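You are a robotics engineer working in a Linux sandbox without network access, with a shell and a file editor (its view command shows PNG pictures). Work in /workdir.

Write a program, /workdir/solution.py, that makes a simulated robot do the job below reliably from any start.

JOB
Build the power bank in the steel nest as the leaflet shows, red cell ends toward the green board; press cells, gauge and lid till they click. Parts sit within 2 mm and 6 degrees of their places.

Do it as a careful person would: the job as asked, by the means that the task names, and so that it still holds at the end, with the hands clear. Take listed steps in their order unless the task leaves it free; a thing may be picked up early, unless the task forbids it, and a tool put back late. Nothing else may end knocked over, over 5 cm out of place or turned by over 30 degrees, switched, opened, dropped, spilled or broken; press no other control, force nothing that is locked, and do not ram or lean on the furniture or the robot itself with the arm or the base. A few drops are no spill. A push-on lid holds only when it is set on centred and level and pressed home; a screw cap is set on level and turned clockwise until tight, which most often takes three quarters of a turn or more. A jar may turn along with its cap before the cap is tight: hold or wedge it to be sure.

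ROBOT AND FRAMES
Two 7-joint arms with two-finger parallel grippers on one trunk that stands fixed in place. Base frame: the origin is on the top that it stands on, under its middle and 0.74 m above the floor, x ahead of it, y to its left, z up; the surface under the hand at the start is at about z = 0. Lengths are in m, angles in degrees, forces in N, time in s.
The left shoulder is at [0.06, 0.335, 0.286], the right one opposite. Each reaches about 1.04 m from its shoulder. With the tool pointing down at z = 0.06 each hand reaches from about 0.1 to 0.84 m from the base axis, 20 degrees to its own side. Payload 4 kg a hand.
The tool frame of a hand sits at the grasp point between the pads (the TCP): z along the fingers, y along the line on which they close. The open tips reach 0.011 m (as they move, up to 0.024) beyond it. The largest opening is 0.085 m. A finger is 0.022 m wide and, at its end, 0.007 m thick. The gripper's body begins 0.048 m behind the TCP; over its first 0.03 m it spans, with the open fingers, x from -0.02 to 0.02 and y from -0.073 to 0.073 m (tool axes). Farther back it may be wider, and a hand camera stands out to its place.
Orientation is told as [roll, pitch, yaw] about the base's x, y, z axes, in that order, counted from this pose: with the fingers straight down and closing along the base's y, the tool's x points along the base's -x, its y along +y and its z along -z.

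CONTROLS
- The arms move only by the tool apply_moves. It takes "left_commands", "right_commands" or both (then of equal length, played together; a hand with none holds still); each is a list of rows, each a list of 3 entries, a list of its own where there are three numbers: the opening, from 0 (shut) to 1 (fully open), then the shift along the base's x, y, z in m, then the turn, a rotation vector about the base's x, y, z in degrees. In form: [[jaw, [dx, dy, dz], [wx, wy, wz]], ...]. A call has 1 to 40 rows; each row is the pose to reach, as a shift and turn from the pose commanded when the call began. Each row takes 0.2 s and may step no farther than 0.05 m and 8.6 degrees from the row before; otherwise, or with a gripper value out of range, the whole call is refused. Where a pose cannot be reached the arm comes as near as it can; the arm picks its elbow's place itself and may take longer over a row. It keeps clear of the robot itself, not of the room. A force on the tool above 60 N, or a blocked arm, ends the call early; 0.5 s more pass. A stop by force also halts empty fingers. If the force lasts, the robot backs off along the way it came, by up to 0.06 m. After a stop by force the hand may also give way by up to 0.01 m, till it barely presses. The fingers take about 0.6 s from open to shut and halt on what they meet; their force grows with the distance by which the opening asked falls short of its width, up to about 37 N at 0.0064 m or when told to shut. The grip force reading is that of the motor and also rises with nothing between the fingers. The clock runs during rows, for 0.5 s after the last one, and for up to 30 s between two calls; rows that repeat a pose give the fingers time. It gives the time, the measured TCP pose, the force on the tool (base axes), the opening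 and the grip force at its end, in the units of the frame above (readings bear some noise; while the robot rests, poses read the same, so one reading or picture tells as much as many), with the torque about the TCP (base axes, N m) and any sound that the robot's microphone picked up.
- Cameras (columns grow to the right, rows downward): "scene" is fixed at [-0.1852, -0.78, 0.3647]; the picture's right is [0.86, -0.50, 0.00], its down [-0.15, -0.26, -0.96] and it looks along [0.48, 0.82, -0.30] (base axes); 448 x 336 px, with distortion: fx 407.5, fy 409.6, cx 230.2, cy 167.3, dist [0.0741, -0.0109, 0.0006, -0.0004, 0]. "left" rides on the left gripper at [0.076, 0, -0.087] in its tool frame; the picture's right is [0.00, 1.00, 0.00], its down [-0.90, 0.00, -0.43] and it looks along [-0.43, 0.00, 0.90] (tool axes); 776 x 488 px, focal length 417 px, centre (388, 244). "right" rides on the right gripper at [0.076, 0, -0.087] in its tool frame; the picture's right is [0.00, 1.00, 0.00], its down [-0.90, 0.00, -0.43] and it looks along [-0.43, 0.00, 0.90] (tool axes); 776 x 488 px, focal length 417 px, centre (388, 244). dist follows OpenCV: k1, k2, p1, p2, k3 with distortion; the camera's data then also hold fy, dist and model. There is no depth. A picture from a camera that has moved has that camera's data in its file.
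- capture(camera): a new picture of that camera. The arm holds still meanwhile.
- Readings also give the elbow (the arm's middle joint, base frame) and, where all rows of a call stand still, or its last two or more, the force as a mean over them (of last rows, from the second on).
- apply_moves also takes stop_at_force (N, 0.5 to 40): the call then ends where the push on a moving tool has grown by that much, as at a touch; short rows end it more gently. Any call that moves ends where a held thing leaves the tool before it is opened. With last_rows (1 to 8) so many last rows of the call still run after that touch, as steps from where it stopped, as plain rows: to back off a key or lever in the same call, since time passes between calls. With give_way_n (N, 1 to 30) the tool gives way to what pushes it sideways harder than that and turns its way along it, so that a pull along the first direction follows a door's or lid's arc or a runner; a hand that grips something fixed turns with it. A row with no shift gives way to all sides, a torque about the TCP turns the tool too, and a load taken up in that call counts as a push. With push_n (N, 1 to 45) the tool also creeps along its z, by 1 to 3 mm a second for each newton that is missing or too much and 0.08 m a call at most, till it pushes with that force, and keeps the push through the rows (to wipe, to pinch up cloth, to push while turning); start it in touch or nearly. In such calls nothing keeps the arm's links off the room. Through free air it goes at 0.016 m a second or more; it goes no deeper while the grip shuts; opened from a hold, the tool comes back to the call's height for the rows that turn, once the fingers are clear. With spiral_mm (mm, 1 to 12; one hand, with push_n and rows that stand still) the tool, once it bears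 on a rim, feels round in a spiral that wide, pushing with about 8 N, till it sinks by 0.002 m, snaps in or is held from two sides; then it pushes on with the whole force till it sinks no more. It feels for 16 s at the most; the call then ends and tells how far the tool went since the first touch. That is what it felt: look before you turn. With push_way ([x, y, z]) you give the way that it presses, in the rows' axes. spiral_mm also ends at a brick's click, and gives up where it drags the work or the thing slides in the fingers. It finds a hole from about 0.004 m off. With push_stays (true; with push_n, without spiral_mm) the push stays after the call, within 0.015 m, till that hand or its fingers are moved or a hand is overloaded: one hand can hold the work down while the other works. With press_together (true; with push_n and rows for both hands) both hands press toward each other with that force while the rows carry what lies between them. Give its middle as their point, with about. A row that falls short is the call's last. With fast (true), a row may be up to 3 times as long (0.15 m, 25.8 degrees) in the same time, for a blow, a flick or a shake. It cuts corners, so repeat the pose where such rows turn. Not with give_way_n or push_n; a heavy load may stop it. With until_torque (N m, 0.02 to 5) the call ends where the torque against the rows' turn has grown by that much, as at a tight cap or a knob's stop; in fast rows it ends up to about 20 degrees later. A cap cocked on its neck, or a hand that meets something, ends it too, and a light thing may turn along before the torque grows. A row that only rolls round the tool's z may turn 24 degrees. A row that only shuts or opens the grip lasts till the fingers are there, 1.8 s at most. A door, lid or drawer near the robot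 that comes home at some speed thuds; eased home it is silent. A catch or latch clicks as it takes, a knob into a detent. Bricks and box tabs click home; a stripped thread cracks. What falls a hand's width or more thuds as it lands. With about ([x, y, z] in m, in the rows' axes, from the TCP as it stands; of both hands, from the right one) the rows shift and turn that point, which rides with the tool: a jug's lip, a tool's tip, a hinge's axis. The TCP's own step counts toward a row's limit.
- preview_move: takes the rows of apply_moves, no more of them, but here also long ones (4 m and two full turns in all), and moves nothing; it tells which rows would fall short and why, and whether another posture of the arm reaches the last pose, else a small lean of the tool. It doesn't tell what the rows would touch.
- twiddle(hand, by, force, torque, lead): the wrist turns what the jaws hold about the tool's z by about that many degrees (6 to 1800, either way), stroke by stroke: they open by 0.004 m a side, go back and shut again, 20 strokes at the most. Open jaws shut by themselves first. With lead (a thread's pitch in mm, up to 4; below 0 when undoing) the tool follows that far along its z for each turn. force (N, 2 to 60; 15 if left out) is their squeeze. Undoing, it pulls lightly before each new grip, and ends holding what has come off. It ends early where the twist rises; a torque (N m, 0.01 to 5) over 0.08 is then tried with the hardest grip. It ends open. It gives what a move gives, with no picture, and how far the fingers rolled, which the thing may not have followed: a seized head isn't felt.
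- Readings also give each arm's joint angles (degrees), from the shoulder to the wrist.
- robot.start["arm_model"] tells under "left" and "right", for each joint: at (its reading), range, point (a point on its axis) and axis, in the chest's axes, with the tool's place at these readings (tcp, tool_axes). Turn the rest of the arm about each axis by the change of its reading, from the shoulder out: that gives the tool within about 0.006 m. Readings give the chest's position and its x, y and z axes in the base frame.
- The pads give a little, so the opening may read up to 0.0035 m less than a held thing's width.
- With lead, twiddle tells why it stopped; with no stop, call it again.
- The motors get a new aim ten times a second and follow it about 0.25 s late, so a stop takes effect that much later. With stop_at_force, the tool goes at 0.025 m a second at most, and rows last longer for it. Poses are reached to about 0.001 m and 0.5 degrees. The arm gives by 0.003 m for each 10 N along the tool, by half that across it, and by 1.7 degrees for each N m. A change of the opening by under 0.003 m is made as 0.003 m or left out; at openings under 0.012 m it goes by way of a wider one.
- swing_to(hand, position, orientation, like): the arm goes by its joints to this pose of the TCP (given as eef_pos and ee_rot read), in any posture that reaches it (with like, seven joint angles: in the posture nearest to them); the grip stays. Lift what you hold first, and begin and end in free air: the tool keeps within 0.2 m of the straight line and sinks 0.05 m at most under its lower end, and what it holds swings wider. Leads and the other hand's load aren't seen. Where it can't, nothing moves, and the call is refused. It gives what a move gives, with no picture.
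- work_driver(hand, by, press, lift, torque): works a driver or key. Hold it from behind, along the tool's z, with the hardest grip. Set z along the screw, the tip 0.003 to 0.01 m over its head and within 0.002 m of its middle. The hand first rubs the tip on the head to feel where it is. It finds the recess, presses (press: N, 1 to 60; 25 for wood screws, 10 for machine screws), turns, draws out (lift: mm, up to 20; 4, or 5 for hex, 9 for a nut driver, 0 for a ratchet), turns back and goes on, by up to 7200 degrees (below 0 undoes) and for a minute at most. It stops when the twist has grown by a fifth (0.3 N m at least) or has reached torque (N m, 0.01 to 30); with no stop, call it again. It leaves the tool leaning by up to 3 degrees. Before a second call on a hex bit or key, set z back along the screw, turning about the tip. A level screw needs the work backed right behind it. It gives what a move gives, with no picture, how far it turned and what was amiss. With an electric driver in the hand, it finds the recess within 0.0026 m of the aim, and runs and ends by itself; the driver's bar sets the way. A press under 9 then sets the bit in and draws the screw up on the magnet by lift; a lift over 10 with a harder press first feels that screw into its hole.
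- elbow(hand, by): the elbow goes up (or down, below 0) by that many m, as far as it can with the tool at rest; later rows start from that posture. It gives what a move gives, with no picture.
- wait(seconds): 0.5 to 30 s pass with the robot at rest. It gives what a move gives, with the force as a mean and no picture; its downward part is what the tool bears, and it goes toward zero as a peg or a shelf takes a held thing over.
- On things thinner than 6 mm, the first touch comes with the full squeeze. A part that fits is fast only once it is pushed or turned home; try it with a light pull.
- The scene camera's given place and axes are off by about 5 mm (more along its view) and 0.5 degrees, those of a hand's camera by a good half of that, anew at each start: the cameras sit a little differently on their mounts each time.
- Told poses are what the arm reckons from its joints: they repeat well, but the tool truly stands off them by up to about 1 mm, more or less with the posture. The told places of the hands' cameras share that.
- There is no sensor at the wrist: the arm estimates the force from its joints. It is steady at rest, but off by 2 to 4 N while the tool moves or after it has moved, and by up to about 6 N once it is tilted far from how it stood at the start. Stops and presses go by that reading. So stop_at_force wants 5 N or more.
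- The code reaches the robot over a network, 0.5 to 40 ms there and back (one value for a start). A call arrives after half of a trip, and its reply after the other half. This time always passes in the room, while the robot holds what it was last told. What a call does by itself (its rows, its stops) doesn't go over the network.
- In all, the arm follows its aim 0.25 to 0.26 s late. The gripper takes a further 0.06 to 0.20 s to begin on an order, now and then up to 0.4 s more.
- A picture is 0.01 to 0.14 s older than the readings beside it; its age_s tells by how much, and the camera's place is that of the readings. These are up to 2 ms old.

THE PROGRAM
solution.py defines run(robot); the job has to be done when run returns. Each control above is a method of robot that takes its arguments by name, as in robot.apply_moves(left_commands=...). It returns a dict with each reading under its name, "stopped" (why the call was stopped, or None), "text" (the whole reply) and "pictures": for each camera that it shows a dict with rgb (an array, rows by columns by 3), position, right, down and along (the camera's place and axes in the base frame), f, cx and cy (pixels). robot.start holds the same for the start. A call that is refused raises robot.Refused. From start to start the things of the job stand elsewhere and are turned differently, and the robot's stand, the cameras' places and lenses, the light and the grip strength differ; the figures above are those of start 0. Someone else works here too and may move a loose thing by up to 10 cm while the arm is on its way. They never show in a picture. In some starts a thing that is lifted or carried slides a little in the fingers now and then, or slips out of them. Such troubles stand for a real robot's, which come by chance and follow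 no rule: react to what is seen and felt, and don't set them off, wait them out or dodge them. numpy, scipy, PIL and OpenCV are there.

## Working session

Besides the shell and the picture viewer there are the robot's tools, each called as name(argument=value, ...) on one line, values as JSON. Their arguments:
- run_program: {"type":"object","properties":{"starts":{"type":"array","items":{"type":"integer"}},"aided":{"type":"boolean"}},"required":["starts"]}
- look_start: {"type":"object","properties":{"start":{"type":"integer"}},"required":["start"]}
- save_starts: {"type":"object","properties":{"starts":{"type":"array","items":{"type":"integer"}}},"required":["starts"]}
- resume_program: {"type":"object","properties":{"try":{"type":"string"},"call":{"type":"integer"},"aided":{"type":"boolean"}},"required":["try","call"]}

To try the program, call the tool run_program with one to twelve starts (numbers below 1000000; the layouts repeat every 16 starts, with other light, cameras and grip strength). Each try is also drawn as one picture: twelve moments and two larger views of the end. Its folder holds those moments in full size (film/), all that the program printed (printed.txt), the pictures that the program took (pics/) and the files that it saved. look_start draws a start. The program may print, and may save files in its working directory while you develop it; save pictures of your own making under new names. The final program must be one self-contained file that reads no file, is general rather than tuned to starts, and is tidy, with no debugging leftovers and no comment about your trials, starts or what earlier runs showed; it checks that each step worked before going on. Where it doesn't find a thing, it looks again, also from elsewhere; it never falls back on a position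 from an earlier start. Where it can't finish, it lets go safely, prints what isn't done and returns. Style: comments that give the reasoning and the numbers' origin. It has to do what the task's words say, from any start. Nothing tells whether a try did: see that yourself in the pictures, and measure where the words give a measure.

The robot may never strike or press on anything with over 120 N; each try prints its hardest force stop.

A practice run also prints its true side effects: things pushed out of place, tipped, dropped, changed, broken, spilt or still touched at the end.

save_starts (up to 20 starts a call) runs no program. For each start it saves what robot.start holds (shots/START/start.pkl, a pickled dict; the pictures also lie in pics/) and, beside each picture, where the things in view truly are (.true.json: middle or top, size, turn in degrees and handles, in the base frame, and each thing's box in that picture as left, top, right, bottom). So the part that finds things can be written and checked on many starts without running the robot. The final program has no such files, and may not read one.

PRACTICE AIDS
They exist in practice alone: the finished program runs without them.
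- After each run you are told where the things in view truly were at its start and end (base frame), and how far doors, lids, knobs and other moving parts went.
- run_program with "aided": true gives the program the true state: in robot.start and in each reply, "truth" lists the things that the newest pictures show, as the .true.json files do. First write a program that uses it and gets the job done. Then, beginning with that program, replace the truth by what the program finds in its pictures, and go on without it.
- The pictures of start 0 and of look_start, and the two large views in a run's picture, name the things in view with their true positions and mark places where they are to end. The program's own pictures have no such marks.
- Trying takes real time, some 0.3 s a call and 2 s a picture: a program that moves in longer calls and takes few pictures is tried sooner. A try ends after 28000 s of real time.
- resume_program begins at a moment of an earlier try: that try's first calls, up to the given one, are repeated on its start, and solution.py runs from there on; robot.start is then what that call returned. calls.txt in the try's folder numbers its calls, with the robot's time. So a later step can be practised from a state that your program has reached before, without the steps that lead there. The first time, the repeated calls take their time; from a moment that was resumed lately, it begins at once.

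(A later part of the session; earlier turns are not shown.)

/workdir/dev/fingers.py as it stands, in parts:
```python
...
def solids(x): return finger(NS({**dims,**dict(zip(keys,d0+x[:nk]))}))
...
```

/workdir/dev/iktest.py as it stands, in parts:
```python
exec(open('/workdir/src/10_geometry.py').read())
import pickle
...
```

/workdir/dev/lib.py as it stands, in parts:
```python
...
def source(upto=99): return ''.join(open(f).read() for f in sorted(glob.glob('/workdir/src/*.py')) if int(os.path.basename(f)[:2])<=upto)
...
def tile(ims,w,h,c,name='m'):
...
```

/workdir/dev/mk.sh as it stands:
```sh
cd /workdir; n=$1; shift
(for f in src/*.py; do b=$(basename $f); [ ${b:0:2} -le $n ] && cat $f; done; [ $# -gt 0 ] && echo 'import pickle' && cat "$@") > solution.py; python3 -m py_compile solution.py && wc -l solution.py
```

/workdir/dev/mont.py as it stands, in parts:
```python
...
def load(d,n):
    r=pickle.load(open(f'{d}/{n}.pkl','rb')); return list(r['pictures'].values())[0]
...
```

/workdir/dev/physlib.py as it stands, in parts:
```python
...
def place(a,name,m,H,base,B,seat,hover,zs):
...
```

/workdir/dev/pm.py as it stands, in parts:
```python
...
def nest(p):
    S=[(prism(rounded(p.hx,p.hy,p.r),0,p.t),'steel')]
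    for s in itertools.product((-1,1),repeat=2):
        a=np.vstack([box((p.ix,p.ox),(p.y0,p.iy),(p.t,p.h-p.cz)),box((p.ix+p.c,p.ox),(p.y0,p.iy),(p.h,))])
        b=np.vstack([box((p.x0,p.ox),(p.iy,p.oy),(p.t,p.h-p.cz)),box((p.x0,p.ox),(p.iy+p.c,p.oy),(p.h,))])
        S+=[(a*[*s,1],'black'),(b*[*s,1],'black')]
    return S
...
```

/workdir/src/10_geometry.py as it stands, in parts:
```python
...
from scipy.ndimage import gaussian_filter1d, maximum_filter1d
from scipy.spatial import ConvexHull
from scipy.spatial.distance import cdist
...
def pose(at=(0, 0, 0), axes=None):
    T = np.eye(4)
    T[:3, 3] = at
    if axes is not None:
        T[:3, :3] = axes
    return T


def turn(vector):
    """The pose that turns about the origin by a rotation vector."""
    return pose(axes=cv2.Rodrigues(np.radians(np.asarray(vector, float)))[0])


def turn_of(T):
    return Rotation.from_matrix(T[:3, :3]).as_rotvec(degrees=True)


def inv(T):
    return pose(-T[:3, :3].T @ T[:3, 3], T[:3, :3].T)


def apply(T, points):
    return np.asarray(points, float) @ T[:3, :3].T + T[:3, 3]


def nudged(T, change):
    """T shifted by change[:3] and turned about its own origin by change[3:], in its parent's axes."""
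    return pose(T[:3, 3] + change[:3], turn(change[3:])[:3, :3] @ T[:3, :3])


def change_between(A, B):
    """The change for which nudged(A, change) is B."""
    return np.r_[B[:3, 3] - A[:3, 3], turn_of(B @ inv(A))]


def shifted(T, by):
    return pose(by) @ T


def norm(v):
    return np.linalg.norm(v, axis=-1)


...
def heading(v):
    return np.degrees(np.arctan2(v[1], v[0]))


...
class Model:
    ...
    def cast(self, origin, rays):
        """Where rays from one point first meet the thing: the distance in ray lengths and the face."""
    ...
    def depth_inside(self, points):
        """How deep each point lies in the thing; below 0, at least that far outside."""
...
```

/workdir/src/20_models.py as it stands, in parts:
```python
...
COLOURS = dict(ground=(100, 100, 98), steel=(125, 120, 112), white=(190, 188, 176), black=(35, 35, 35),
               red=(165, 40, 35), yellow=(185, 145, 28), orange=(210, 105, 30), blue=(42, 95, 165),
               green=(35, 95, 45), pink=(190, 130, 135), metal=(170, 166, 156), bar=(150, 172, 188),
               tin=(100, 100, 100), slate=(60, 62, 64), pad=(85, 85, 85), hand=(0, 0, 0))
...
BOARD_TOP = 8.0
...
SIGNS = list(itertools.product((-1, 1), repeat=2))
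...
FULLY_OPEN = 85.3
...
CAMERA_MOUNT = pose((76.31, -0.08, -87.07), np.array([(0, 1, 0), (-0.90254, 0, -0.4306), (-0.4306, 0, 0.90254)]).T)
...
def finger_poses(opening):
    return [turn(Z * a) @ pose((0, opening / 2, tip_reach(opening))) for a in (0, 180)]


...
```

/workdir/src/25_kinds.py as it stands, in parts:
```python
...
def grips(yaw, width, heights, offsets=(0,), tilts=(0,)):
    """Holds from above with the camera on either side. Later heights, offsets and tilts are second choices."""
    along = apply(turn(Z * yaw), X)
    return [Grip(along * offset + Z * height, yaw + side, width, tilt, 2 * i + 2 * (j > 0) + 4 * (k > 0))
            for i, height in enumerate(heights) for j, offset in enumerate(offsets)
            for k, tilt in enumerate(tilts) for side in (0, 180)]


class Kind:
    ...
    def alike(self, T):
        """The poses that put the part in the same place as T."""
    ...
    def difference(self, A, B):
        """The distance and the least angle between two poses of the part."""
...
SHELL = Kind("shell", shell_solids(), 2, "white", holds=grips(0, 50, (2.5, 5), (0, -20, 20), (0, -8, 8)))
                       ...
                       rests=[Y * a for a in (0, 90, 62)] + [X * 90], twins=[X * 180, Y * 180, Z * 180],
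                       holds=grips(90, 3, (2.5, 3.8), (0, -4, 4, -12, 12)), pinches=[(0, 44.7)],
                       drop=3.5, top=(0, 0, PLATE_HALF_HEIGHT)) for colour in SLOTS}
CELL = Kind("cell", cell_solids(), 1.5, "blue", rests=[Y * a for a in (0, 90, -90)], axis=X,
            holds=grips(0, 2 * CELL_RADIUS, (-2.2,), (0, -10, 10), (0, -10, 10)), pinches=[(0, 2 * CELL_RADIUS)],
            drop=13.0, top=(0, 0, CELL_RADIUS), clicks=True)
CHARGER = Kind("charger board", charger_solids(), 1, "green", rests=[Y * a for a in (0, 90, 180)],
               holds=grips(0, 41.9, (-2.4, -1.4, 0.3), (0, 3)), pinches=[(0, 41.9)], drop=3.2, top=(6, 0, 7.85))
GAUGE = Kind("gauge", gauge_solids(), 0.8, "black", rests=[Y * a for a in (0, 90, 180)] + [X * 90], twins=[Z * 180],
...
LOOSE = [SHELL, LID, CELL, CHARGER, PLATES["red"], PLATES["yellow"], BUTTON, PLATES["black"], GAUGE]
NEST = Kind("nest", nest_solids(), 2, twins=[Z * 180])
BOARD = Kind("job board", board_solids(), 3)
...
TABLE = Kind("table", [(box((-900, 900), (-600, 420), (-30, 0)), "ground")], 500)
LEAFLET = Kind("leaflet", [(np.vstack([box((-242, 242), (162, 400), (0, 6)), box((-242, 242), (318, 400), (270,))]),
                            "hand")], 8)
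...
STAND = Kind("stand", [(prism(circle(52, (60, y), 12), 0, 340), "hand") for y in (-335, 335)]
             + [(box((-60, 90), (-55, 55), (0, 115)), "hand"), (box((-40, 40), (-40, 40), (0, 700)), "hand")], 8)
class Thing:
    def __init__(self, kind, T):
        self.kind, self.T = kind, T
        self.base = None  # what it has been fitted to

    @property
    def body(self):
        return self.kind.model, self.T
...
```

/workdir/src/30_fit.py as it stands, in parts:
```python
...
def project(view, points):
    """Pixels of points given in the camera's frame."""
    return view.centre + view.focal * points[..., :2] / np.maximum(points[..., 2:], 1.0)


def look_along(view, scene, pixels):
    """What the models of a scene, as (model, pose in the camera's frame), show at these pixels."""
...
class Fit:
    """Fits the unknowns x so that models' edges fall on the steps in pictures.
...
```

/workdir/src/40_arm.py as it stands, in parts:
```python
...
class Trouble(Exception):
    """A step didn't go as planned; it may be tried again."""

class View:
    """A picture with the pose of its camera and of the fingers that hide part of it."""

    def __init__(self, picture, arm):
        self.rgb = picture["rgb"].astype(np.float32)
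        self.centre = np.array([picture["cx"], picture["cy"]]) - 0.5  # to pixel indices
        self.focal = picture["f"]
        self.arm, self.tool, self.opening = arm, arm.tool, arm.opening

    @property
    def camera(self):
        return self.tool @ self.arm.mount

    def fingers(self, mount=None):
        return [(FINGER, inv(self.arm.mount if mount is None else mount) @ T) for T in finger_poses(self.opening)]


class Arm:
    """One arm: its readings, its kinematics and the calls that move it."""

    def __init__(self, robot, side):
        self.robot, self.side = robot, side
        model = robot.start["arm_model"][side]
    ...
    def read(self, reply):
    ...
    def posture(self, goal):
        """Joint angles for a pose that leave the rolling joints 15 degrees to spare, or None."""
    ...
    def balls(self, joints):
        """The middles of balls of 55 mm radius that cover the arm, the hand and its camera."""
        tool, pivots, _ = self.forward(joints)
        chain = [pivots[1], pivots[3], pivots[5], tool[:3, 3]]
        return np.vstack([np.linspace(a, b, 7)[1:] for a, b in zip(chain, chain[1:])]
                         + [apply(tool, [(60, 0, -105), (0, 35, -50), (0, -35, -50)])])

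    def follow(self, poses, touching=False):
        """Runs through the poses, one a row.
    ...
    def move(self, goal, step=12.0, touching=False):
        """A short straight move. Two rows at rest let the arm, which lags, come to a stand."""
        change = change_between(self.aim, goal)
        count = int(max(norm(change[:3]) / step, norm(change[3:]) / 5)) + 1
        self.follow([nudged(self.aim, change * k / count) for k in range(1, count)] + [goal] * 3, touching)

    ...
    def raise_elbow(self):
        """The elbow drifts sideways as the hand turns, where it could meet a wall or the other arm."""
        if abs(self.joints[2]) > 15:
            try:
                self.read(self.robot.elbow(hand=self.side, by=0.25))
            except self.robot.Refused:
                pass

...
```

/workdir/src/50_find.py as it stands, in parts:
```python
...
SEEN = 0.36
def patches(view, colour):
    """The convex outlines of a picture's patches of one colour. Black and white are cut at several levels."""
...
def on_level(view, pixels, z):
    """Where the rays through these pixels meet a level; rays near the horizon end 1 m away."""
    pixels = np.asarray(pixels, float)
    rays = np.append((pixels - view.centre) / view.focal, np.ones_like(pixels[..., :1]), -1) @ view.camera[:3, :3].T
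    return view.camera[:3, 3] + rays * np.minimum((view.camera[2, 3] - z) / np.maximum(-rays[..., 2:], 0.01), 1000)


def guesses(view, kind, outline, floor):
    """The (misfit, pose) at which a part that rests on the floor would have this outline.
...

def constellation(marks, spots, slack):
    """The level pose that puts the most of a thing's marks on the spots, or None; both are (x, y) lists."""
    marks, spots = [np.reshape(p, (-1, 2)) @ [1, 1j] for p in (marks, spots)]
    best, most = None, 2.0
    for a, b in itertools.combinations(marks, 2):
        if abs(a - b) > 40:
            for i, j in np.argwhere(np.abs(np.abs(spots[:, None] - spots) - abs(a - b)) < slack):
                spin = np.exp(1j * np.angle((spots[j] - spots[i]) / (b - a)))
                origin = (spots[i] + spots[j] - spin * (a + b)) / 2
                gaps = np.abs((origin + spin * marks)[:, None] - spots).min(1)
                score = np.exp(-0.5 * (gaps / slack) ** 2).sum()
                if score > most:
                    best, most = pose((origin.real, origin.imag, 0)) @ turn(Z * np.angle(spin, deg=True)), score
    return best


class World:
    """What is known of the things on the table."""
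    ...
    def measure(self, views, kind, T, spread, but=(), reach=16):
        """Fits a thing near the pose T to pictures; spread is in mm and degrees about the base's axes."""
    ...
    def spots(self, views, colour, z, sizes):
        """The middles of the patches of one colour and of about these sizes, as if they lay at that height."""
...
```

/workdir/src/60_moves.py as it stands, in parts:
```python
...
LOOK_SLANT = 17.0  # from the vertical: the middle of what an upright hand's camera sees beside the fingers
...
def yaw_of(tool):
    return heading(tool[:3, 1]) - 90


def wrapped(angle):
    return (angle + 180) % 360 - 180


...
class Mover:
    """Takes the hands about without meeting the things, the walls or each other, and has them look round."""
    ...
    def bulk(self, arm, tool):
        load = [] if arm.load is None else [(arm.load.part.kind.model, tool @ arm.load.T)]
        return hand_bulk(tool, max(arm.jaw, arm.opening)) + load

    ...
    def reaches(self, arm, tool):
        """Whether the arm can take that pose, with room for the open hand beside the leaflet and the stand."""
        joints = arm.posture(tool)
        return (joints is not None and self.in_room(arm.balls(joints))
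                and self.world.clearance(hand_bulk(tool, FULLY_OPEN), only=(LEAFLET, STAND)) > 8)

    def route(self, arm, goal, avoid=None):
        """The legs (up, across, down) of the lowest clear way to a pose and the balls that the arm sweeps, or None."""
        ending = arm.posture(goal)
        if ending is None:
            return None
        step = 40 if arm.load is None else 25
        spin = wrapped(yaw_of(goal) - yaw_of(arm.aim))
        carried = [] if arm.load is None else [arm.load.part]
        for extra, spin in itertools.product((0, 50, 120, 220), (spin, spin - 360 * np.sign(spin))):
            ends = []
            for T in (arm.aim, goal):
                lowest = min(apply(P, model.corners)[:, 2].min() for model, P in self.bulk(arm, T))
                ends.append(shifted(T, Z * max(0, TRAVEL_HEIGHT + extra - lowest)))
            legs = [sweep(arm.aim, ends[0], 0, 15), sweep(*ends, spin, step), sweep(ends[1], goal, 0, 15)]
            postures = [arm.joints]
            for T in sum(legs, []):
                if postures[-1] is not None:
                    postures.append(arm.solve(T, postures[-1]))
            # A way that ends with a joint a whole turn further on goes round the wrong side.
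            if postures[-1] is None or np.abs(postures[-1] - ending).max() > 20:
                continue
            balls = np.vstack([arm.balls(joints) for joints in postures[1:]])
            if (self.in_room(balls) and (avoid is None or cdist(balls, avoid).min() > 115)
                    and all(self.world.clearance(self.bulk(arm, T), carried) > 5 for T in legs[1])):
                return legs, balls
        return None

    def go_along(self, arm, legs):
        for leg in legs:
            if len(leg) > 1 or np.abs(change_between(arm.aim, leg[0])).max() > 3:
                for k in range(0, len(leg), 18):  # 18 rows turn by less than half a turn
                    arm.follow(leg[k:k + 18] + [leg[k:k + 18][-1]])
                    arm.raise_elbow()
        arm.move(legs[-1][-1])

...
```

View /workdir/runs/011_start22/film.png

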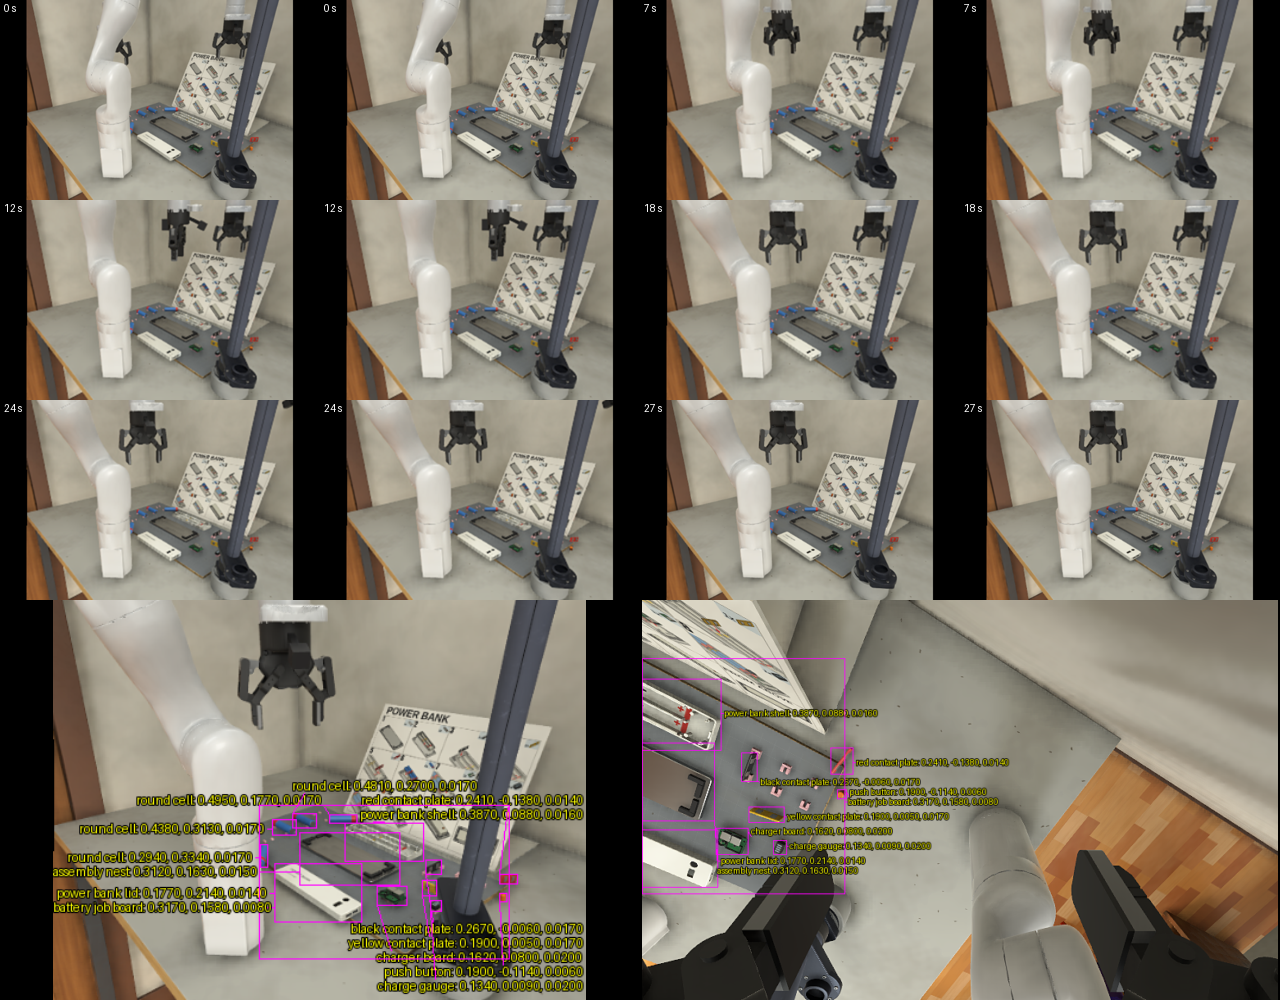

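```bash
cd /workdir; cat > dev/show.py <<'E'
exec(open('/workdir/dev/lib.py').read()); exec(source(99))
import time,types
np.set_printoptions(precision=2,suppress=True,linewidth=170)
def loadv(f,mount=None):
    v=View.__new__(View); v.__dict__.update(pickle.load(open(f,'rb'))); v.rgb=v.rgb.astype(np.float32)
    v.arm=types.SimpleNamespace(mount=v.mount if mount is None else mount,side=v.side); return v
def loadrun(d):
    vs=[loadv(f) for f in sorted(glob.glob(d+'/v[0-9]*.pkl'))]
    last={v.side:v.mount for v in vs}
    for v in vs: v.arm.mount=last[v.side]
    return vs
def cropv(v,P,half,out=400,gain=1.3):
    q=apply(inv(v.camera),P); u=project(v,q); r=half*v.focal/q[2]; s=out/(2*r)
    return np.clip(cv2.warpAffine(v.rgb,np.array([[-s,0,out/2+s*u[0]],[0,-s,out/2+s*u[1]]]),(out,out),flags=cv2.INTER_CUBIC)*gain,0,255).astype(np.uint8)
E
cat > dev/t1.py <<'E'
exec(open('/workdir/dev/show.py').read())
vs=loadrun('runs/011_start22')
w=World()
for n in (2,3,4):
    sp=w.spots(vs[:n],'pink',BOARD_TOP+6,(5,34)); print(n,len(sp))
    t=time.time()
    marks = [s[:, :2].mean(0) for s in BOARD.model.solids[1:]]
    T=constellation(marks,sp,3.5); print(None if T is None else (T[:3,3],turn_of(T)),time.time()-t)
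    if T is not None:
        fit = w.measure(vs[:n], BOARD, T, (2, 2, 1.5, 0.1, 0.1, 0.7), reach=10); print(fit.share,fit.length,fit.T[:3,3],turn_of(fit.T),fit.found/ (fit.wanted+1))
ims=[]
for v in vs:
    im=np.clip(v.rgb,0,255).astype(np.uint8).copy()
    for o in patches(v,'pink'): cv2.polylines(im,[o.astype(np.int32)],True,(0,255,0),1)
    ims.append(im)
tile(ims,776,488,2)
E
export OMP_NUM_THREADS=1; python3 dev/t1.py
```

```text
2 43
(array([604.53, 420.09,   0.  ]), array([ 0.  ,  0.  , 43.44])) 0.0987708568572998
0.14551756409276684 319.84388327579825 [601.99 424.45   0.55] [ 0.02  0.07 44.82] [0.14 0.16]
3 67
(array([316.92, 157.23,   0.  ]), array([  -0.  ,   -0.  , -134.73])) 0.23518776893615723
0.23157135344930257 875.8278370206267 [317.35 156.98   2.12] [  -0.55   -0.28 -134.89] [0.19 0.43 0.18]
4 73
(array([316.92, 157.23,   0.  ]), array([  -0.  ,   -0.  , -134.73])) 0.28438425064086914
0.22000081724382645 1219.371928407454 [316.75 157.     0.63] [  -0.09    0.1  -135.03] [0.18 0.41 0.16 0.23]
```

View /workdir/pics/m.png

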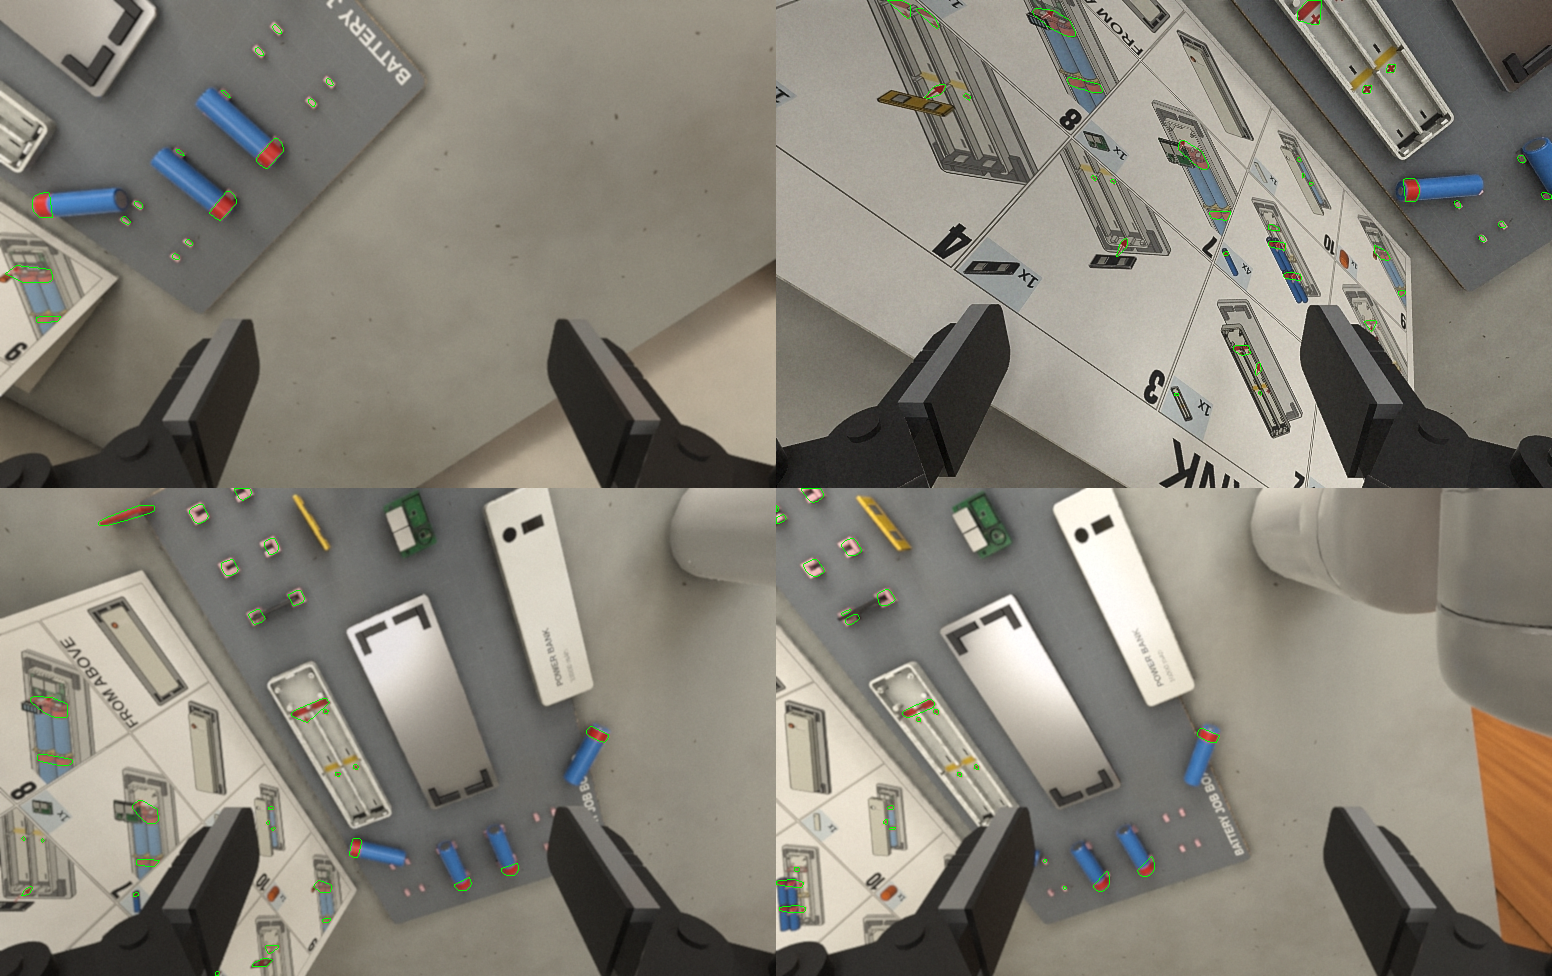

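```bash
cd /workdir; python3 - <<'E'
import re
def sub(f,a,b,n=1):
    s=open(f).read(); assert s.count(a)>=1,(f,a); open(f,'w').write(s.replace(a,b) if n==0 else s.replace(a,b,n))
f='src/10_geometry.py'
sub(f,'from scipy.spatial import ConvexHull','from scipy.spatial import ConvexHull, cKDTree')
f='src/25_kinds.py'
sub(f,'''holds=grips(90, 3, (2.5, 3.8), (0, -4, 4, -12, 12)), pinches=[(0, 44.7)],''','''holds=grips(90, 3, (2.5, 3.8), (0, -4, 4, -12, 12)), pinches=[(0, 44.7), (90, 3)],''')
sub(f,'''holds=grips(0, 41.9, (-2.4, -1.4, 0.3), (0, 3)), pinches=[(0, 41.9)], drop=3.2, top=(6, 0, 7.85))''',
'''holds=grips(0, 29.66, (2.2,), (11.5,)) + grips(0, 41.9, (-2.4,), (0, 3)), pinches=[(0, 41.9)],
               drop=3.3, top=(6, 0, 7.85))''')
sub(f,'''        self.base = None  # what it has been fitted to
''','''        self.base = None  # what it has been fitted to
        self.credit = 0.0  # how well it was seen, less what has gone wrong with it
        self.laid = False  # whether the robot has put it there, and so knows which way round it is
''')
f='src/40_arm.py'
sub(f,'''class View:
    """A picture with the pose of its camera and of the fingers that hide part of it."""
''','''class Load:
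    """A part between the pads: its pose in the tool's frame and its width there."""

    def __init__(self, kind, T, width):
        self.kind, self.T, self.width = kind, T, width


class View:
    """A picture with the pose of its camera and of the fingers and the load that hide part of it."""
''')
sub(f,'''        self.arm, self.tool, self.opening = arm, arm.tool, arm.opening
''','''        self.arm, self.tool, self.opening, self.load = arm, arm.tool, arm.opening, arm.load
''')
sub(f,'''for T in finger_poses(self.opening)]


class Arm''','''for T in finger_poses(self.opening)]

    def hand(self, but=()):
        held = [] if self.load is None or self.load in but else [self.load]
        return self.fingers() + [(load.kind.model, inv(self.arm.mount) @ load.T) for load in held]


class Arm''')
f='src/50_find.py'
s=open(f).read()
i=s.index('def constellation'); 
s=s[:i]+'''def constellation(marks, spots, slack, least):
    """The level pose that puts the most of a thing's marks on the spots, or None; both are (x, y) lists."""
    marks, spots = [np.reshape(p, (-1, 2)) @ [1, 1j] for p in (marks, spots)]
    best, most = None, least
    for a, b in itertools.combinations(marks, 2):
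        if abs(a - b) > 40:
            for i, j in np.argwhere(np.abs(np.abs(spots[:, None] - spots) - abs(a - b)) < slack):
                spin = np.exp(1j * np.angle((spots[j] - spots[i]) / (b - a)))
                origin = (spots[i] + spots[j] - spin * (a + b)) / 2
                gaps = np.abs((origin + spin * marks)[:, None] - spots).min(1)
                score = np.exp(-0.5 * (gaps / slack) ** 2).sum()
                if score > most:
                    best, most = pose((origin.real, origin.imag, 0)) @ turn(Z * np.angle(spin, deg=True)), score
    return best


class World:
    """What is known of the things on the table."""

    def __init__(self):
        self.things = [Thing(STAND, np.eye(4))]
        self.board = self.nest = None

    def add(self, kind, T):
        self.things.append(Thing(kind, T))
        return self.things[-1]

    def loose(self, kinds=LOOSE):
        return [t for t in self.things if t.kind in kinds and t.base is None]

    def assembly(self):
        return [self.nest] + [t for t in self.things if t.base is not None]

    def carry_along(self, thing, T):
        """Gives a thing a new pose, and with it all that has been fitted to it."""
        for other in self.things:
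            if other.base is thing:
                self.carry_along(other, T @ inv(thing.T) @ other.T)
        thing.T = T

    def floor(self, point):
        """The height of the table, the board or the assembly under a point."""
        drops = [t.kind.model.cast(apply(inv(t.T), (*point[:2], 100)), -t.T[2:3, :3])[0][0]
                 for t in self.things if t.kind in (TABLE, BOARD, NEST) or t.base is not None]
        return 100 - min(drops + [102])

    def clearance(self, bodies, but=(), only=None):
        """The least gap between some bodies and the things, up to 12 mm; below 0 where they overlap."""
        gap = 12.0
        for thing in self.things:
            if thing in but or (only is not None and thing.kind not in only):
                continue
            shape = thing.kind.model
            for model, T in bodies:
                there = inv(thing.T) @ T
                corners = apply(there, model.corners)
                if np.maximum(shape.low - corners.max(0), corners.min(0) - shape.high).max() < gap:
                    gap = min(gap, -shape.depth_inside(apply(there, model.points)).max(),
                              -model.depth_inside(apply(inv(there), shape.points)).max())
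        return gap

    def near(self, T, within, kinds):
        return [t for t in self.things if t.kind in kinds
                and norm(t.T[:3, 3] - T[:3, 3]) < within + t.kind.model.high.max()]

    def measure(self, views, kind, T, spread, but=(), reach=16, frame=np.eye(4)):
        """Fits a thing near the pose T to pictures; spread is in mm and degrees about the axes of frame."""
        others = [t for t in self.near(T, 25 + kind.model.high.max(), LOOSE + [NEST]) if t not in but]
        scenes = [(v, inv(v.camera), v.hand(but) + [(t.kind.model, inv(v.camera) @ t.T) for t in others])
                  for v in views]
        start = inv(frame) @ T
        fit = Fit(lambda x: [(v, kind.model, seen @ frame @ nudged(start, x), scene) for v, seen, scene in scenes],
                  spread, (reach, 5, 3), search=400)
        fit.T = frame @ nudged(start, fit.x)
        return fit

    def spots(self, views, colour, z, sizes):
        """The middles of the patches of one colour and of about these sizes, as if they lay at that height."""
        found = []
        for view in views:
            for outline in patches(view, colour):
                (x, y), radius = cv2.minEnclosingCircle(on_level(view, outline, z)[:, :2].astype(np.float32))
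                if sizes[0] < 2 * radius < sizes[1] and all(norm(np.subtract(p, (x, y))) > 5 for p in found):
                    found.append((x, y))
        return found

    def find_board(self, views):
        """The pattern of the 24 pink holders tells where the board is and which way it faces."""
        marks = [s[:, :2].mean(0) for s in BOARD.model.solids[1:]]
        T = constellation(marks, self.spots(views, "pink", BOARD_TOP + 6, (5, 34)), 3.5, 7)
        if T is not None:
            T = self.measure(views, BOARD, T, (1.5, 1.5, 0.7, 0.01, 0.01, 0.4), reach=8).T
            self.board = self.add(BOARD, T)
            self.add(TABLE, T)
            self.add(LEAFLET, T)
        return T is not None

    def find_nest(self, views):
        """The nest belongs near the board's middle; if it has been pushed, its four black corners give it away."""
        home = self.board.T @ pose((0, -8, BOARD_TOP))
        tried = [home] if self.nest is None else [self.nest.T]
        corners = constellation(np.multiply(SIGNS, (92.4, 18.4)),
                                self.spots(views, "black", home[2, 3] + 11, (28, 48)), 4.0, 2)
        if corners is not None and norm((corners - home)[:2, 3]) < 160:
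            tried.append(shifted(corners, Z * home[2, 3]))
        fit = max((self.measure(views, NEST, T, (3, 3, 1, 0.1, 0.1, 1.5), self.assembly()) for T in tried),
                  key=lambda f: f.share)
        if fit.share < SEEN or fit.length < 300:
            return False
        T = max(NEST.alike(fit.T), key=lambda T: T[:3, 0] @ tried[0][:3, 0])
        self.nest = self.nest or self.add(NEST, T)
        self.carry_along(self.nest, T)
        return True

    def refit_assembly(self, views):
        """Measures the nest, the shell in it and the charger board in that; False if the nest isn't there.

        Each has about 0.3 mm of play in the one before. What is measured in the same picture as a part
        shares the camera's errors with it, so these drop out.
        """
        for thing in self.assembly():
            if thing.kind is NEST:
                fit = self.measure(views, NEST, thing.T, (1.2, 1.2, 0.8, 0.15, 0.15, 0.5), [thing])
                if fit.share < SEEN and fit.wanted.sum() > 200:
                    return False
            elif thing.kind in (SHELL, CHARGER):
                fit = self.measure(views, thing.kind, thing.T, (0.3, 0.3, 0.2, 0.15, 0.15, 0.25), [thing], reach=5)
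            else:
                continue
            if fit.share > 0.25 and fit.length > 60:
                self.carry_along(thing, fit.T)
        return True

    def explained(self, view, outline, colour, but, thorough):
        """Whether a patch belongs to something known. A thorough search also looks on top of known things."""
        pixels = outline.mean(0) + np.multiply.outer((0.3, 0.7), outline - outline.mean(0)).reshape(-1, 2)
        scene = view.hand() + [(t.kind.model, inv(view.camera) @ t.T) for t in self.things
                               if t not in but and t.kind not in (TABLE, BOARD)]
        depth, shown, _ = look_along(view, scene, pixels)
        known = np.isfinite(depth)
        if thorough:
            known &= (shown == COLOURS[colour]).all(1) | (shown == COLOURS["hand"]).all(1)
        return known.mean() > 0.55

    def candidates(self, view, kind, but=(), thorough=False):
        """The likeliest poses of parts of one kind that a picture shows, apart from the known ones."""
        size = np.ptp(kind.patch, axis=0).max()
        found = []
        for outline in patches(view, kind.colour):
            flat = on_level(view, outline, 15)
            if 0.3 * size < norm(np.ptp(flat, axis=0)) < 2 * size + 15:
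                tried = guesses(view, kind, outline, self.floor(flat.mean(0)))
                if tried and not self.explained(view, outline, kind.colour, but, thorough):
                    found += tried
        poses = []
        for _, T in sorted(found, key=lambda guess: guess[0]):
            gaps = [kind.difference(T, P) for P in poses]
            if not any(d < 6 and a < 20 for d, a in gaps) and sum(d < 0.4 * size + 6 for d, _ in gaps) < 6:
                poses.append(T)
        return poses

    def good_fits(self, views, kind, poses, but=()):
        """Fits each pose and keeps those that every picture bears out and that rest on something."""
        tilt = 3 if kind is SHELL else 6
        fits = []
        for T in poses:
            fit = self.measure(views, kind, T, (2, 2, 2.5, tilt, tilt, 3), but)
            fit.guess = T
            lowest = apply(fit.T, kind.model.corners)[:, 2].min() - self.board.T[2, 3]
            if fit.share > SEEN and fit.length > 25 and (fit.found >= 0.2 * fit.wanted - 5).all() and -5 < lowest < 45:
                fits.append(fit)
        return fits

    def notice(self, view, thorough=()):
        """Enters the loose parts that a picture shows at new places; thorough lists kinds to look harder for."""
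        for kind in LOOSE:
            if sum(t.kind is kind for t in self.assembly()[1:]) < (4 if kind is CELL else 1):
                fits = self.good_fits([view], kind, self.candidates(view, kind, thorough=kind in thorough))
                for fit in sorted(fits, key=lambda f: -f.share):
                    if all(norm((fit.T - t.T)[:3, 3]) > 16 for t in self.things if t.kind is kind):
                        self.add(kind, fit.T).credit = fit.share

    def review(self, views, part):
        """Measures a part in close pictures, in all the ways in which it may lie there, and then its neighbours."""
        kind = part.kind
        poses = [part.T] + [T for view in views for T in self.candidates(view, kind, [part], thorough=True)]
        fits = self.good_fits(views, kind, poses, [part])
        if not fits:
            self.things.remove(part)
            raise Trouble(f"the {kind.name} isn't where it was")

        def merit(fit):
            upright = kind.axis is Z and fit.T[2, 2] > 0.9  # a standing button's ends differ very little
            return (fit.share - norm((fit.T - part.T)[:3, 3]) / 400 + 0.05 * upright
                    + 0.1 * (part.laid and fit.guess is part.T))

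        part.T = max(fits, key=merit).T
        for other in self.near(part.T, 50 + kind.model.high.max(), LOOSE):
            if other is not part and other.base is None:
                fit = self.measure(views, other.kind, other.T, (1.5, 1.5, 1, 2, 2, 2), [other])
                if fit.share > SEEN and fit.length > 60:
                    other.T = fit.T
                elif fit.share < 0.25 and fit.wanted.sum() > 100:
                    self.things.remove(other)
        self.notice(views[0])

        # The arm's told height is off by up to 1 mm from place to place. A part that rests on the table,
        # the board or a pedestal (8 mm each) tells their height better than the board's distant fit.
        rise = (part.corners[:, 2].min() - self.board.T[2, 3] + 4) % BOARD_TOP - 4
        if abs(rise) < 2 and part.corners[:, 2].min() < 19:
            for thing in self.things:
                if thing.kind in (TABLE, BOARD):
                    thing.T = shifted(thing.T, Z * rise)
'''
open(f,'w').write(s)

f='src/60_moves.py'
sub(f,"[(arm.load.part.kind.model, tool @ arm.load.T)]","[(arm.load.kind.model, tool @ arm.load.T)]")
sub(f,"        carried = [] if arm.load is None else [arm.load.part]\n","")
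sub(f,"self.bulk(arm, T), carried) > 5","self.bulk(arm, T)) > 5")
s=open(f).read(); i=s.index('    def go_along')
s=s[:i]+'''    def go_along(self, arm, legs, jaw=None):
        """The fingers only move to a new opening once the first leg has taken them up."""
        for leg in legs:
            if len(leg) > 1 or np.abs(change_between(arm.aim, leg[0])).max() > 3:
                for k in range(0, len(leg), 18):  # 18 rows turn by less than half a turn
                    arm.follow(leg[k:k + 18] + [leg[k:k + 18][-1]])
                    arm.raise_elbow()
            if jaw is not None:
                arm.jaw = jaw
        arm.move(legs[-1][-1])

    def make_way(self, idle, swept, busy):
        """Parks the idle arm high up, close to its shoulder and as far as can be from where the other will go.

        Till the board tells where the walls are, it only draws back along the line on which it stands.
        """
        if cdist(idle.balls(idle.joints), swept).min() > 150:
            return True
        bearings = [heading(idle.aim[:3, 3] - idle.shoulder)] if self.world.board is None else range(-75, 90, 15)
        options = []
        for bearing, twist in itertools.product(bearings, (0, 90, 180, 270)):
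            goal = upright((*apply(pose(idle.shoulder) @ turn(Z * bearing), 270 * X)[:2], 470), bearing + twist)
            if self.reaches(idle, goal):
                gap = cdist(idle.balls(idle.posture(goal)), swept).min()
                options.append((min(gap, 230) - 0.1 * abs(wrapped(yaw_of(goal) - yaw_of(idle.aim))), gap, goal))
        for _, gap, goal in sorted(options, key=lambda option: -option[0])[:8]:
            found = gap > 120 and self.route(idle, goal, busy.balls(busy.joints))
            if found:
                self.go_along(idle, found[0])
                return True
        return False

    def can_travel(self, arm, goal, jaw=None):
        """Takes an arm to a pose if there is a clear way, and tells whether there was."""
        found = self.route(arm, goal)
        if found is None or not self.make_way(self.arms[arm is self.arms[0]], found[1], arm):
            return False
        self.active = arm
        self.go_along(arm, found[0], jaw)
        return True

    def travel(self, arm, goal, jaw=None):
        if not self.can_travel(arm, goal, jaw):
            raise Trouble(f"the {arm.side} arm has no clear way")

    def effort(self, arm, tool):
        """A rough price of getting to a pose: the turn of the hand, and a change of arms."""
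        return 0.012 * abs(wrapped(yaw_of(tool) - yaw_of(arm.aim))) + 2 * (arm is not self.active)

    def look_at(self, point, height, across=None, asides=(0,)):
        """Pictures of a point from that far above it, one for each step aside; none if it can't be had.

        across is the heading along which they should be wide.
        """
        options = []
        arms = self.arms if self.active.load is None else [self.active]
        for arm, twist in itertools.product(arms, range(0, 360, 30)):
            yaw = (yaw_of(arm.aim) if across is None else across + 90) + twist
            back = np.tan(np.radians(LOOK_SLANT)) * height
            tools = [upright(point + Z * height, yaw) @ pose(back * X + aside * Y - CAMERA_MOUNT[:3, 3])
                     for aside in asides]
            tools.sort(key=lambda T: norm((T - arm.aim)[:3, 3]))
            askew = 0 if across is None else 6 * abs(np.sin(np.radians(twist)))
            options.append((self.effort(arm, tools[0]) + askew, arm, tools))
        for _, arm, tools in sorted(options, key=lambda option: option[0]):
            if all(self.reaches(arm, tool) for tool in tools):
                jaw = FULLY_OPEN if arm.load is None else None
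                views = [arm.look() for tool in tools if self.can_travel(arm, tool, jaw)]
                if len(views) == len(tools):
                    return views
        return []

    def find_workplace(self):
        """Looks between the robot and where its hands wait, from above the leaflet's top (265 mm).

        The cell cradles alone fit the board either way round, so the nest has to be found on it too.
        """
        views = [arm.open_views[0] for arm in self.arms]
        ahead = turn(Z * heading(sum(arm.tool[:3, 3] for arm in self.arms)))
        for arm in self.arms:
            arm.move(shifted(arm.aim, Z * max(0, 310 - arm.aim[2, 3])), step=30)
        for spot in ((310, 0), (310, 170), (310, -170), (420, 0), (220, 0), (400, 280), (400, -280)):
            views += self.look_at(apply(ahead, (*spot, 0)), 400, heading(ahead[:3, 1]))
            if self.world.find_board(views) and self.world.find_nest(views):
                return
            self.world = World()
        raise Trouble("the nest wasn't found")

    def survey(self, near=None):
        """Yields pictures all over the board and the table round it, again and again from other sides."""
        board = self.world.board.T
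        if near is not None:
            for twist in (0, 90):
                yield from self.look_at(near * [1, 1, 0], 260, yaw_of(self.active.aim) + 90 + twist)
        rounds = [(0, [(x, y) for x, ys in ((-230, (70, -110)), (0, (-110, 70)), (230, (70, -110))) for y in ys]),
                  (90, [(x, y) for y, way in ((20, 1), (-190, -1)) for x in (-390, -130, 130, 390)[::way]]),
                  (45, [(x, y) for x in (-420, -210, 0, 210, 420) for y in (110, -60, -230)])]
        for twist, spots in rounds:
            spots = [apply(board, (*spot, 0)) for spot in spots]
            for spot in spots if near is None else sorted(spots, key=lambda s: norm(s - near)):
                yield from self.look_at(spot, 290, heading(board[:3, 0]) + twist)
'''
open(f,'w').write(s)
E
cat > dev/hooks.py <<'E'
import time
np.set_printoptions(precision=2,suppress=True,linewidth=170)
_look=Arm.look; _N=[0]; TRUTH={}
def _save(v):
    d={k:x for k,x in v.__dict__.items() if k not in('arm','load')}; d.update(rgb=v.rgb.astype(np.uint8),mount=v.arm.mount,side=v.arm.side,held=None if v.load is None else (v.load.kind.name,v.load.T,v.load.width))
    v.n=_N[0]; pickle.dump(d,open(f'v{_N[0]:03d}.pkl','wb')); _N[0]+=1
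def look(self):
    v=_look(self); _save(v); return v
Arm.look=look
E
cat > dev/surv.py <<'E'
def run(robot):
    t=time.process_time(); m=Mover(robot)
    for a in m.arms: _save(a.open_views[0])
    m.find_workplace(); w=m.world
    print('board',w.board.T[:3,3],turn_of(w.board.T),'nest',w.nest.T[:3,3],turn_of(w.nest.T),_N[0],round(time.process_time()-t))
    pickle.dump(dict(board=w.board.T,nest=w.nest.T,first=_N[0]),open('world.pkl','wb'))
    for k,v in zip(range(6),m.survey()): w.notice(v)
    print(len(w.loose()),round(time.process_time()-t))
E
python3 - <<'E'
s=open('/workdir/dev/show.py').read()
s=s.replace("side=v.side); return v","side=v.side)\n    h=getattr(v,'held',None); v.load=None if h is None else Load(KINDS[h[0]],h[1],h[2]); return v")
s=s.replace("def loadv","KINDS={k.name:k for k in LOOSE+[NEST,BOARD,TABLE,LEAFLET,STAND]}\ndef loadv")
open('/workdir/dev/show.py','w').write(s)
E
bash dev/mk.sh 60 dev/hooks.py dev/surv.py
```

```text
1248 solution.py
```

run_program(starts=[6,1,8], aided=true)

```text
start 6: the program ran to its end; ended at 62 s after 33 calls; force stops 0; side effects: none; picture: runs/012_start6/film.png
truly, at the start (base frame, m): power bank shell middle [0.387, 0.088, 0.016], turned -135.0 degrees; black contact plate middle [0.267, -0.006, 0.017], turned -135.0 degrees; yellow contact plate middle [0.19, 0.005, 0.017], turned 143.0 degrees; red contact plate middle [0.241, -0.138, 0.014], turned 36.0 degrees; charger board middle [0.162, 0.08, 0.02], turned -45.0 degrees; push button middle [0.19, -0.114, 0.006], turned 175.0 degrees; round cell middle [0.495, 0.177, 0.017], turned -85.0 degrees; round cell middle [0.481, 0.27, 0.017], turned 45.0 degrees; round cell middle [0.438, 0.313, 0.017], turned 45.0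 degrees; round cell middle [0.294, 0.334, 0.017], turned -175.0 degrees; power bank lid middle [0.177, 0.214, 0.014], turned -135.0 degrees; power bank leaflet middle [0.496, -0.04, 0.133], turned -134.0 degrees; assembly nest middle [0.312, 0.163, 0.015], turned -135.0 degrees; battery job board middle [0.317, 0.158, 0.008], turned -135.0 degrees
truly, at the end (base frame, m): power bank shell middle [0.387, 0.088, 0.016], turned -135.0 degrees; black contact plate middle [0.267, -0.006, 0.017], turned -135.0 degrees; yellow contact plate middle [0.19, 0.005, 0.017], turned 143.0 degrees; red contact plate middle [0.241, -0.138, 0.014], turned 36.0 degrees; charger board middle [0.162, 0.08, 0.02], turned -45.0 degrees; push button middle [0.19, -0.114, 0.006], turned 175.0 degrees; round cell middle [0.495, 0.177, 0.017], turned -85.0 degrees; round cell middle [0.481, 0.27, 0.017], turned 45.0 degrees; round cell middle [0.438, 0.313, 0.017], turned 45.0 degrees; round cell middle [0.294, 0.334, 0.017], turned -175.0 degrees; charge gauge middle [0.134, 0.009, 0.02], turned -135.0 degrees; power bank lid middle [0.177, 0.214, 0.014], turned -135.0 degrees; assembly nest middle [0.312, 0.163, 0.015], turned -135.0 degrees; battery job board middle [0.317, 0.158, 0.008], turned -135.0 degrees; power bank leaflet middle [0.496, -0.04, 0.133], turned -134.0 degrees
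board [319.77 156.37  -0.17] [  -0.     -0.   -134.41] nest [312.39 163.33   7.5 ] [   0.05    0.   -134.89] 3 1
16 11

start 1: the program ran to its end; ended at 61 s after 37 calls; force stops 0; side effects: none; picture: runs/012_start1/film.png
truly, at the start (base frame, m): power bank shell middle [0.411, -0.064, 0.016], turned -90.0 degrees; black contact plate middle [0.404, -0.187, 0.017], turned -54.0 degrees; yellow contact plate middle [0.347, -0.232, 0.017], turned -156.0 degrees; red contact plate middle [0.367, -0.339, 0.008], turned -103.0 degrees; charger board middle [0.258, -0.229, 0.02], turned 0.0 degrees; push button middle [0.204, -0.237, 0.014], turned 24.0 degrees; round cell middle [0.433, 0.116, 0.017], turned -105.0 degrees; round cell middle [0.349, 0.131, 0.017], turned 90.0 degrees; round cell middle [0.289, 0.131, 0.017], turned 90.0 degrees; round cell middle [0.371, 0.22, 0.014], turned 102.0 degrees; charge gauge middle [0.288, -0.299, 0.02], turned -90.0 degrees; power bank lid middle [0.154, 0.04, 0.012], turned -109.0 degrees; power bank leaflet middle [0.576, -0.084, 0.133], turned -91.0 degrees; assembly nest middle [0.305, -0.064, 0.015], turned -90.0 degrees; battery job board middle [0.313, -0.064, 0.008], turned -90.0 degrees
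truly, at the end (base frame, m): power bank shell middle [0.411, -0.064, 0.016], turned -90.0 degrees; black contact plate middle [0.404, -0.187, 0.017], turned -54.0 degrees; yellow contact plate middle [0.347, -0.232, 0.017], turned -156.0 degrees; red contact plate middle [0.367, -0.339, 0.008], turned -103.0 degrees; charger board middle [0.258, -0.229, 0.02], turned 0.0 degrees; push button middle [0.204, -0.237, 0.014], turned 24.0 degrees; round cell middle [0.433, 0.116, 0.017], turned -105.0 degrees; round cell middle [0.349, 0.131, 0.017], turned 90.0 degrees; round cell middle [0.289, 0.131, 0.017], turned 90.0 degrees; round cell middle [0.371, 0.22, 0.014], turned 102.0 degrees; charge gauge middle [0.288, -0.299, 0.02], turned -90.0 degrees; power bank lid middle [0.154, 0.04, 0.012], turned -109.0 degrees; assembly nest middle [0.305, -0.064, 0.015], turned -90.0 degrees; battery job board middle [0.313, -0.064, 0.008], turned -90.0 degrees; power bank leaflet middle [0.576, -0.084, 0.133], turned -91.0 degrees
board [313.5  -63.71  -0.4 ] [  0.     0.   -89.93] nest [305.3  -63.87   7.9 ] [  0.02   0.02 -90.  ] 3 1
21 11

start 8: the program ran to its end; ended at 57 s after 32 calls; force stops 0; side effects: none; picture: runs/012_start8/film.png
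truly, at the start (base frame, m): power bank shell middle [0.411, -0.064, 0.016], turned -90.0 degrees; black contact plate middle [0.317, -0.227, 0.017], turned -65.0 degrees; yellow contact plate middle [0.426, -0.261, 0.017], turned -18.0 degrees; red contact plate middle [0.347, -0.306, 0.017], turned 170.0 degrees; charger board middle [0.258, -0.229, 0.02], turned 0.0 degrees; push button middle [0.465, -0.27, 0.005], turned 90.0 degrees; round cell middle [0.409, 0.131, 0.017], turned -90.0 degrees; round cell middle [0.313, 0.105, 0.017], turned 55.0 degrees; round cell middle [0.45, 0.084, 0.017], turned 81.0 degrees; charge gauge middle [0.288, -0.299, 0.02], turned -90.0 degrees; power bank lid middle [0.208, -0.064, 0.014], turned -90.0 degrees; power bank leaflet middle [0.58, -0.064, 0.133], turned -90.0 degrees; assembly nest middle [0.305, -0.064, 0.015], turned -90.0 degrees; battery job board middle [0.313, -0.064, 0.008], turned -90.0 degrees
truly, at the end (base frame, m): power bank shell middle [0.411, -0.064, 0.016], turned -90.0 degrees; black contact plate middle [0.317, -0.227, 0.017], turned -65.0 degrees; yellow contact plate middle [0.426, -0.261, 0.017], turned -18.0 degrees; red contact plate middle [0.347, -0.306, 0.017], turned 170.0 degrees; charger board middle [0.258, -0.229, 0.02], turned 0.0 degrees; push button middle [0.465, -0.27, 0.005], turned 90.0 degrees; round cell middle [0.409, 0.131, 0.017], turned -90.0 degrees; round cell middle [0.313, 0.105, 0.017], turned 55.0 degrees; round cell middle [0.45, 0.084, 0.017], turned 81.0 degrees; charge gauge middle [0.288, -0.299, 0.02], turned -90.0 degrees; power bank lid middle [0.208, -0.064, 0.014], turned -90.0 degrees; assembly nest middle [0.305, -0.064, 0.015], turned -90.0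 degrees; battery job board middle [0.313, -0.064, 0.008], turned -90.0 degrees; power bank leaflet middle [0.58, -0.064, 0.133], turned -90.0 degrees
board [313.61 -63.5   -0.37] [  0.     0.   -89.95] nest [305.19 -63.93   7.87] [  0.02  -0.01 -90.1 ] 3 1
18 10
```

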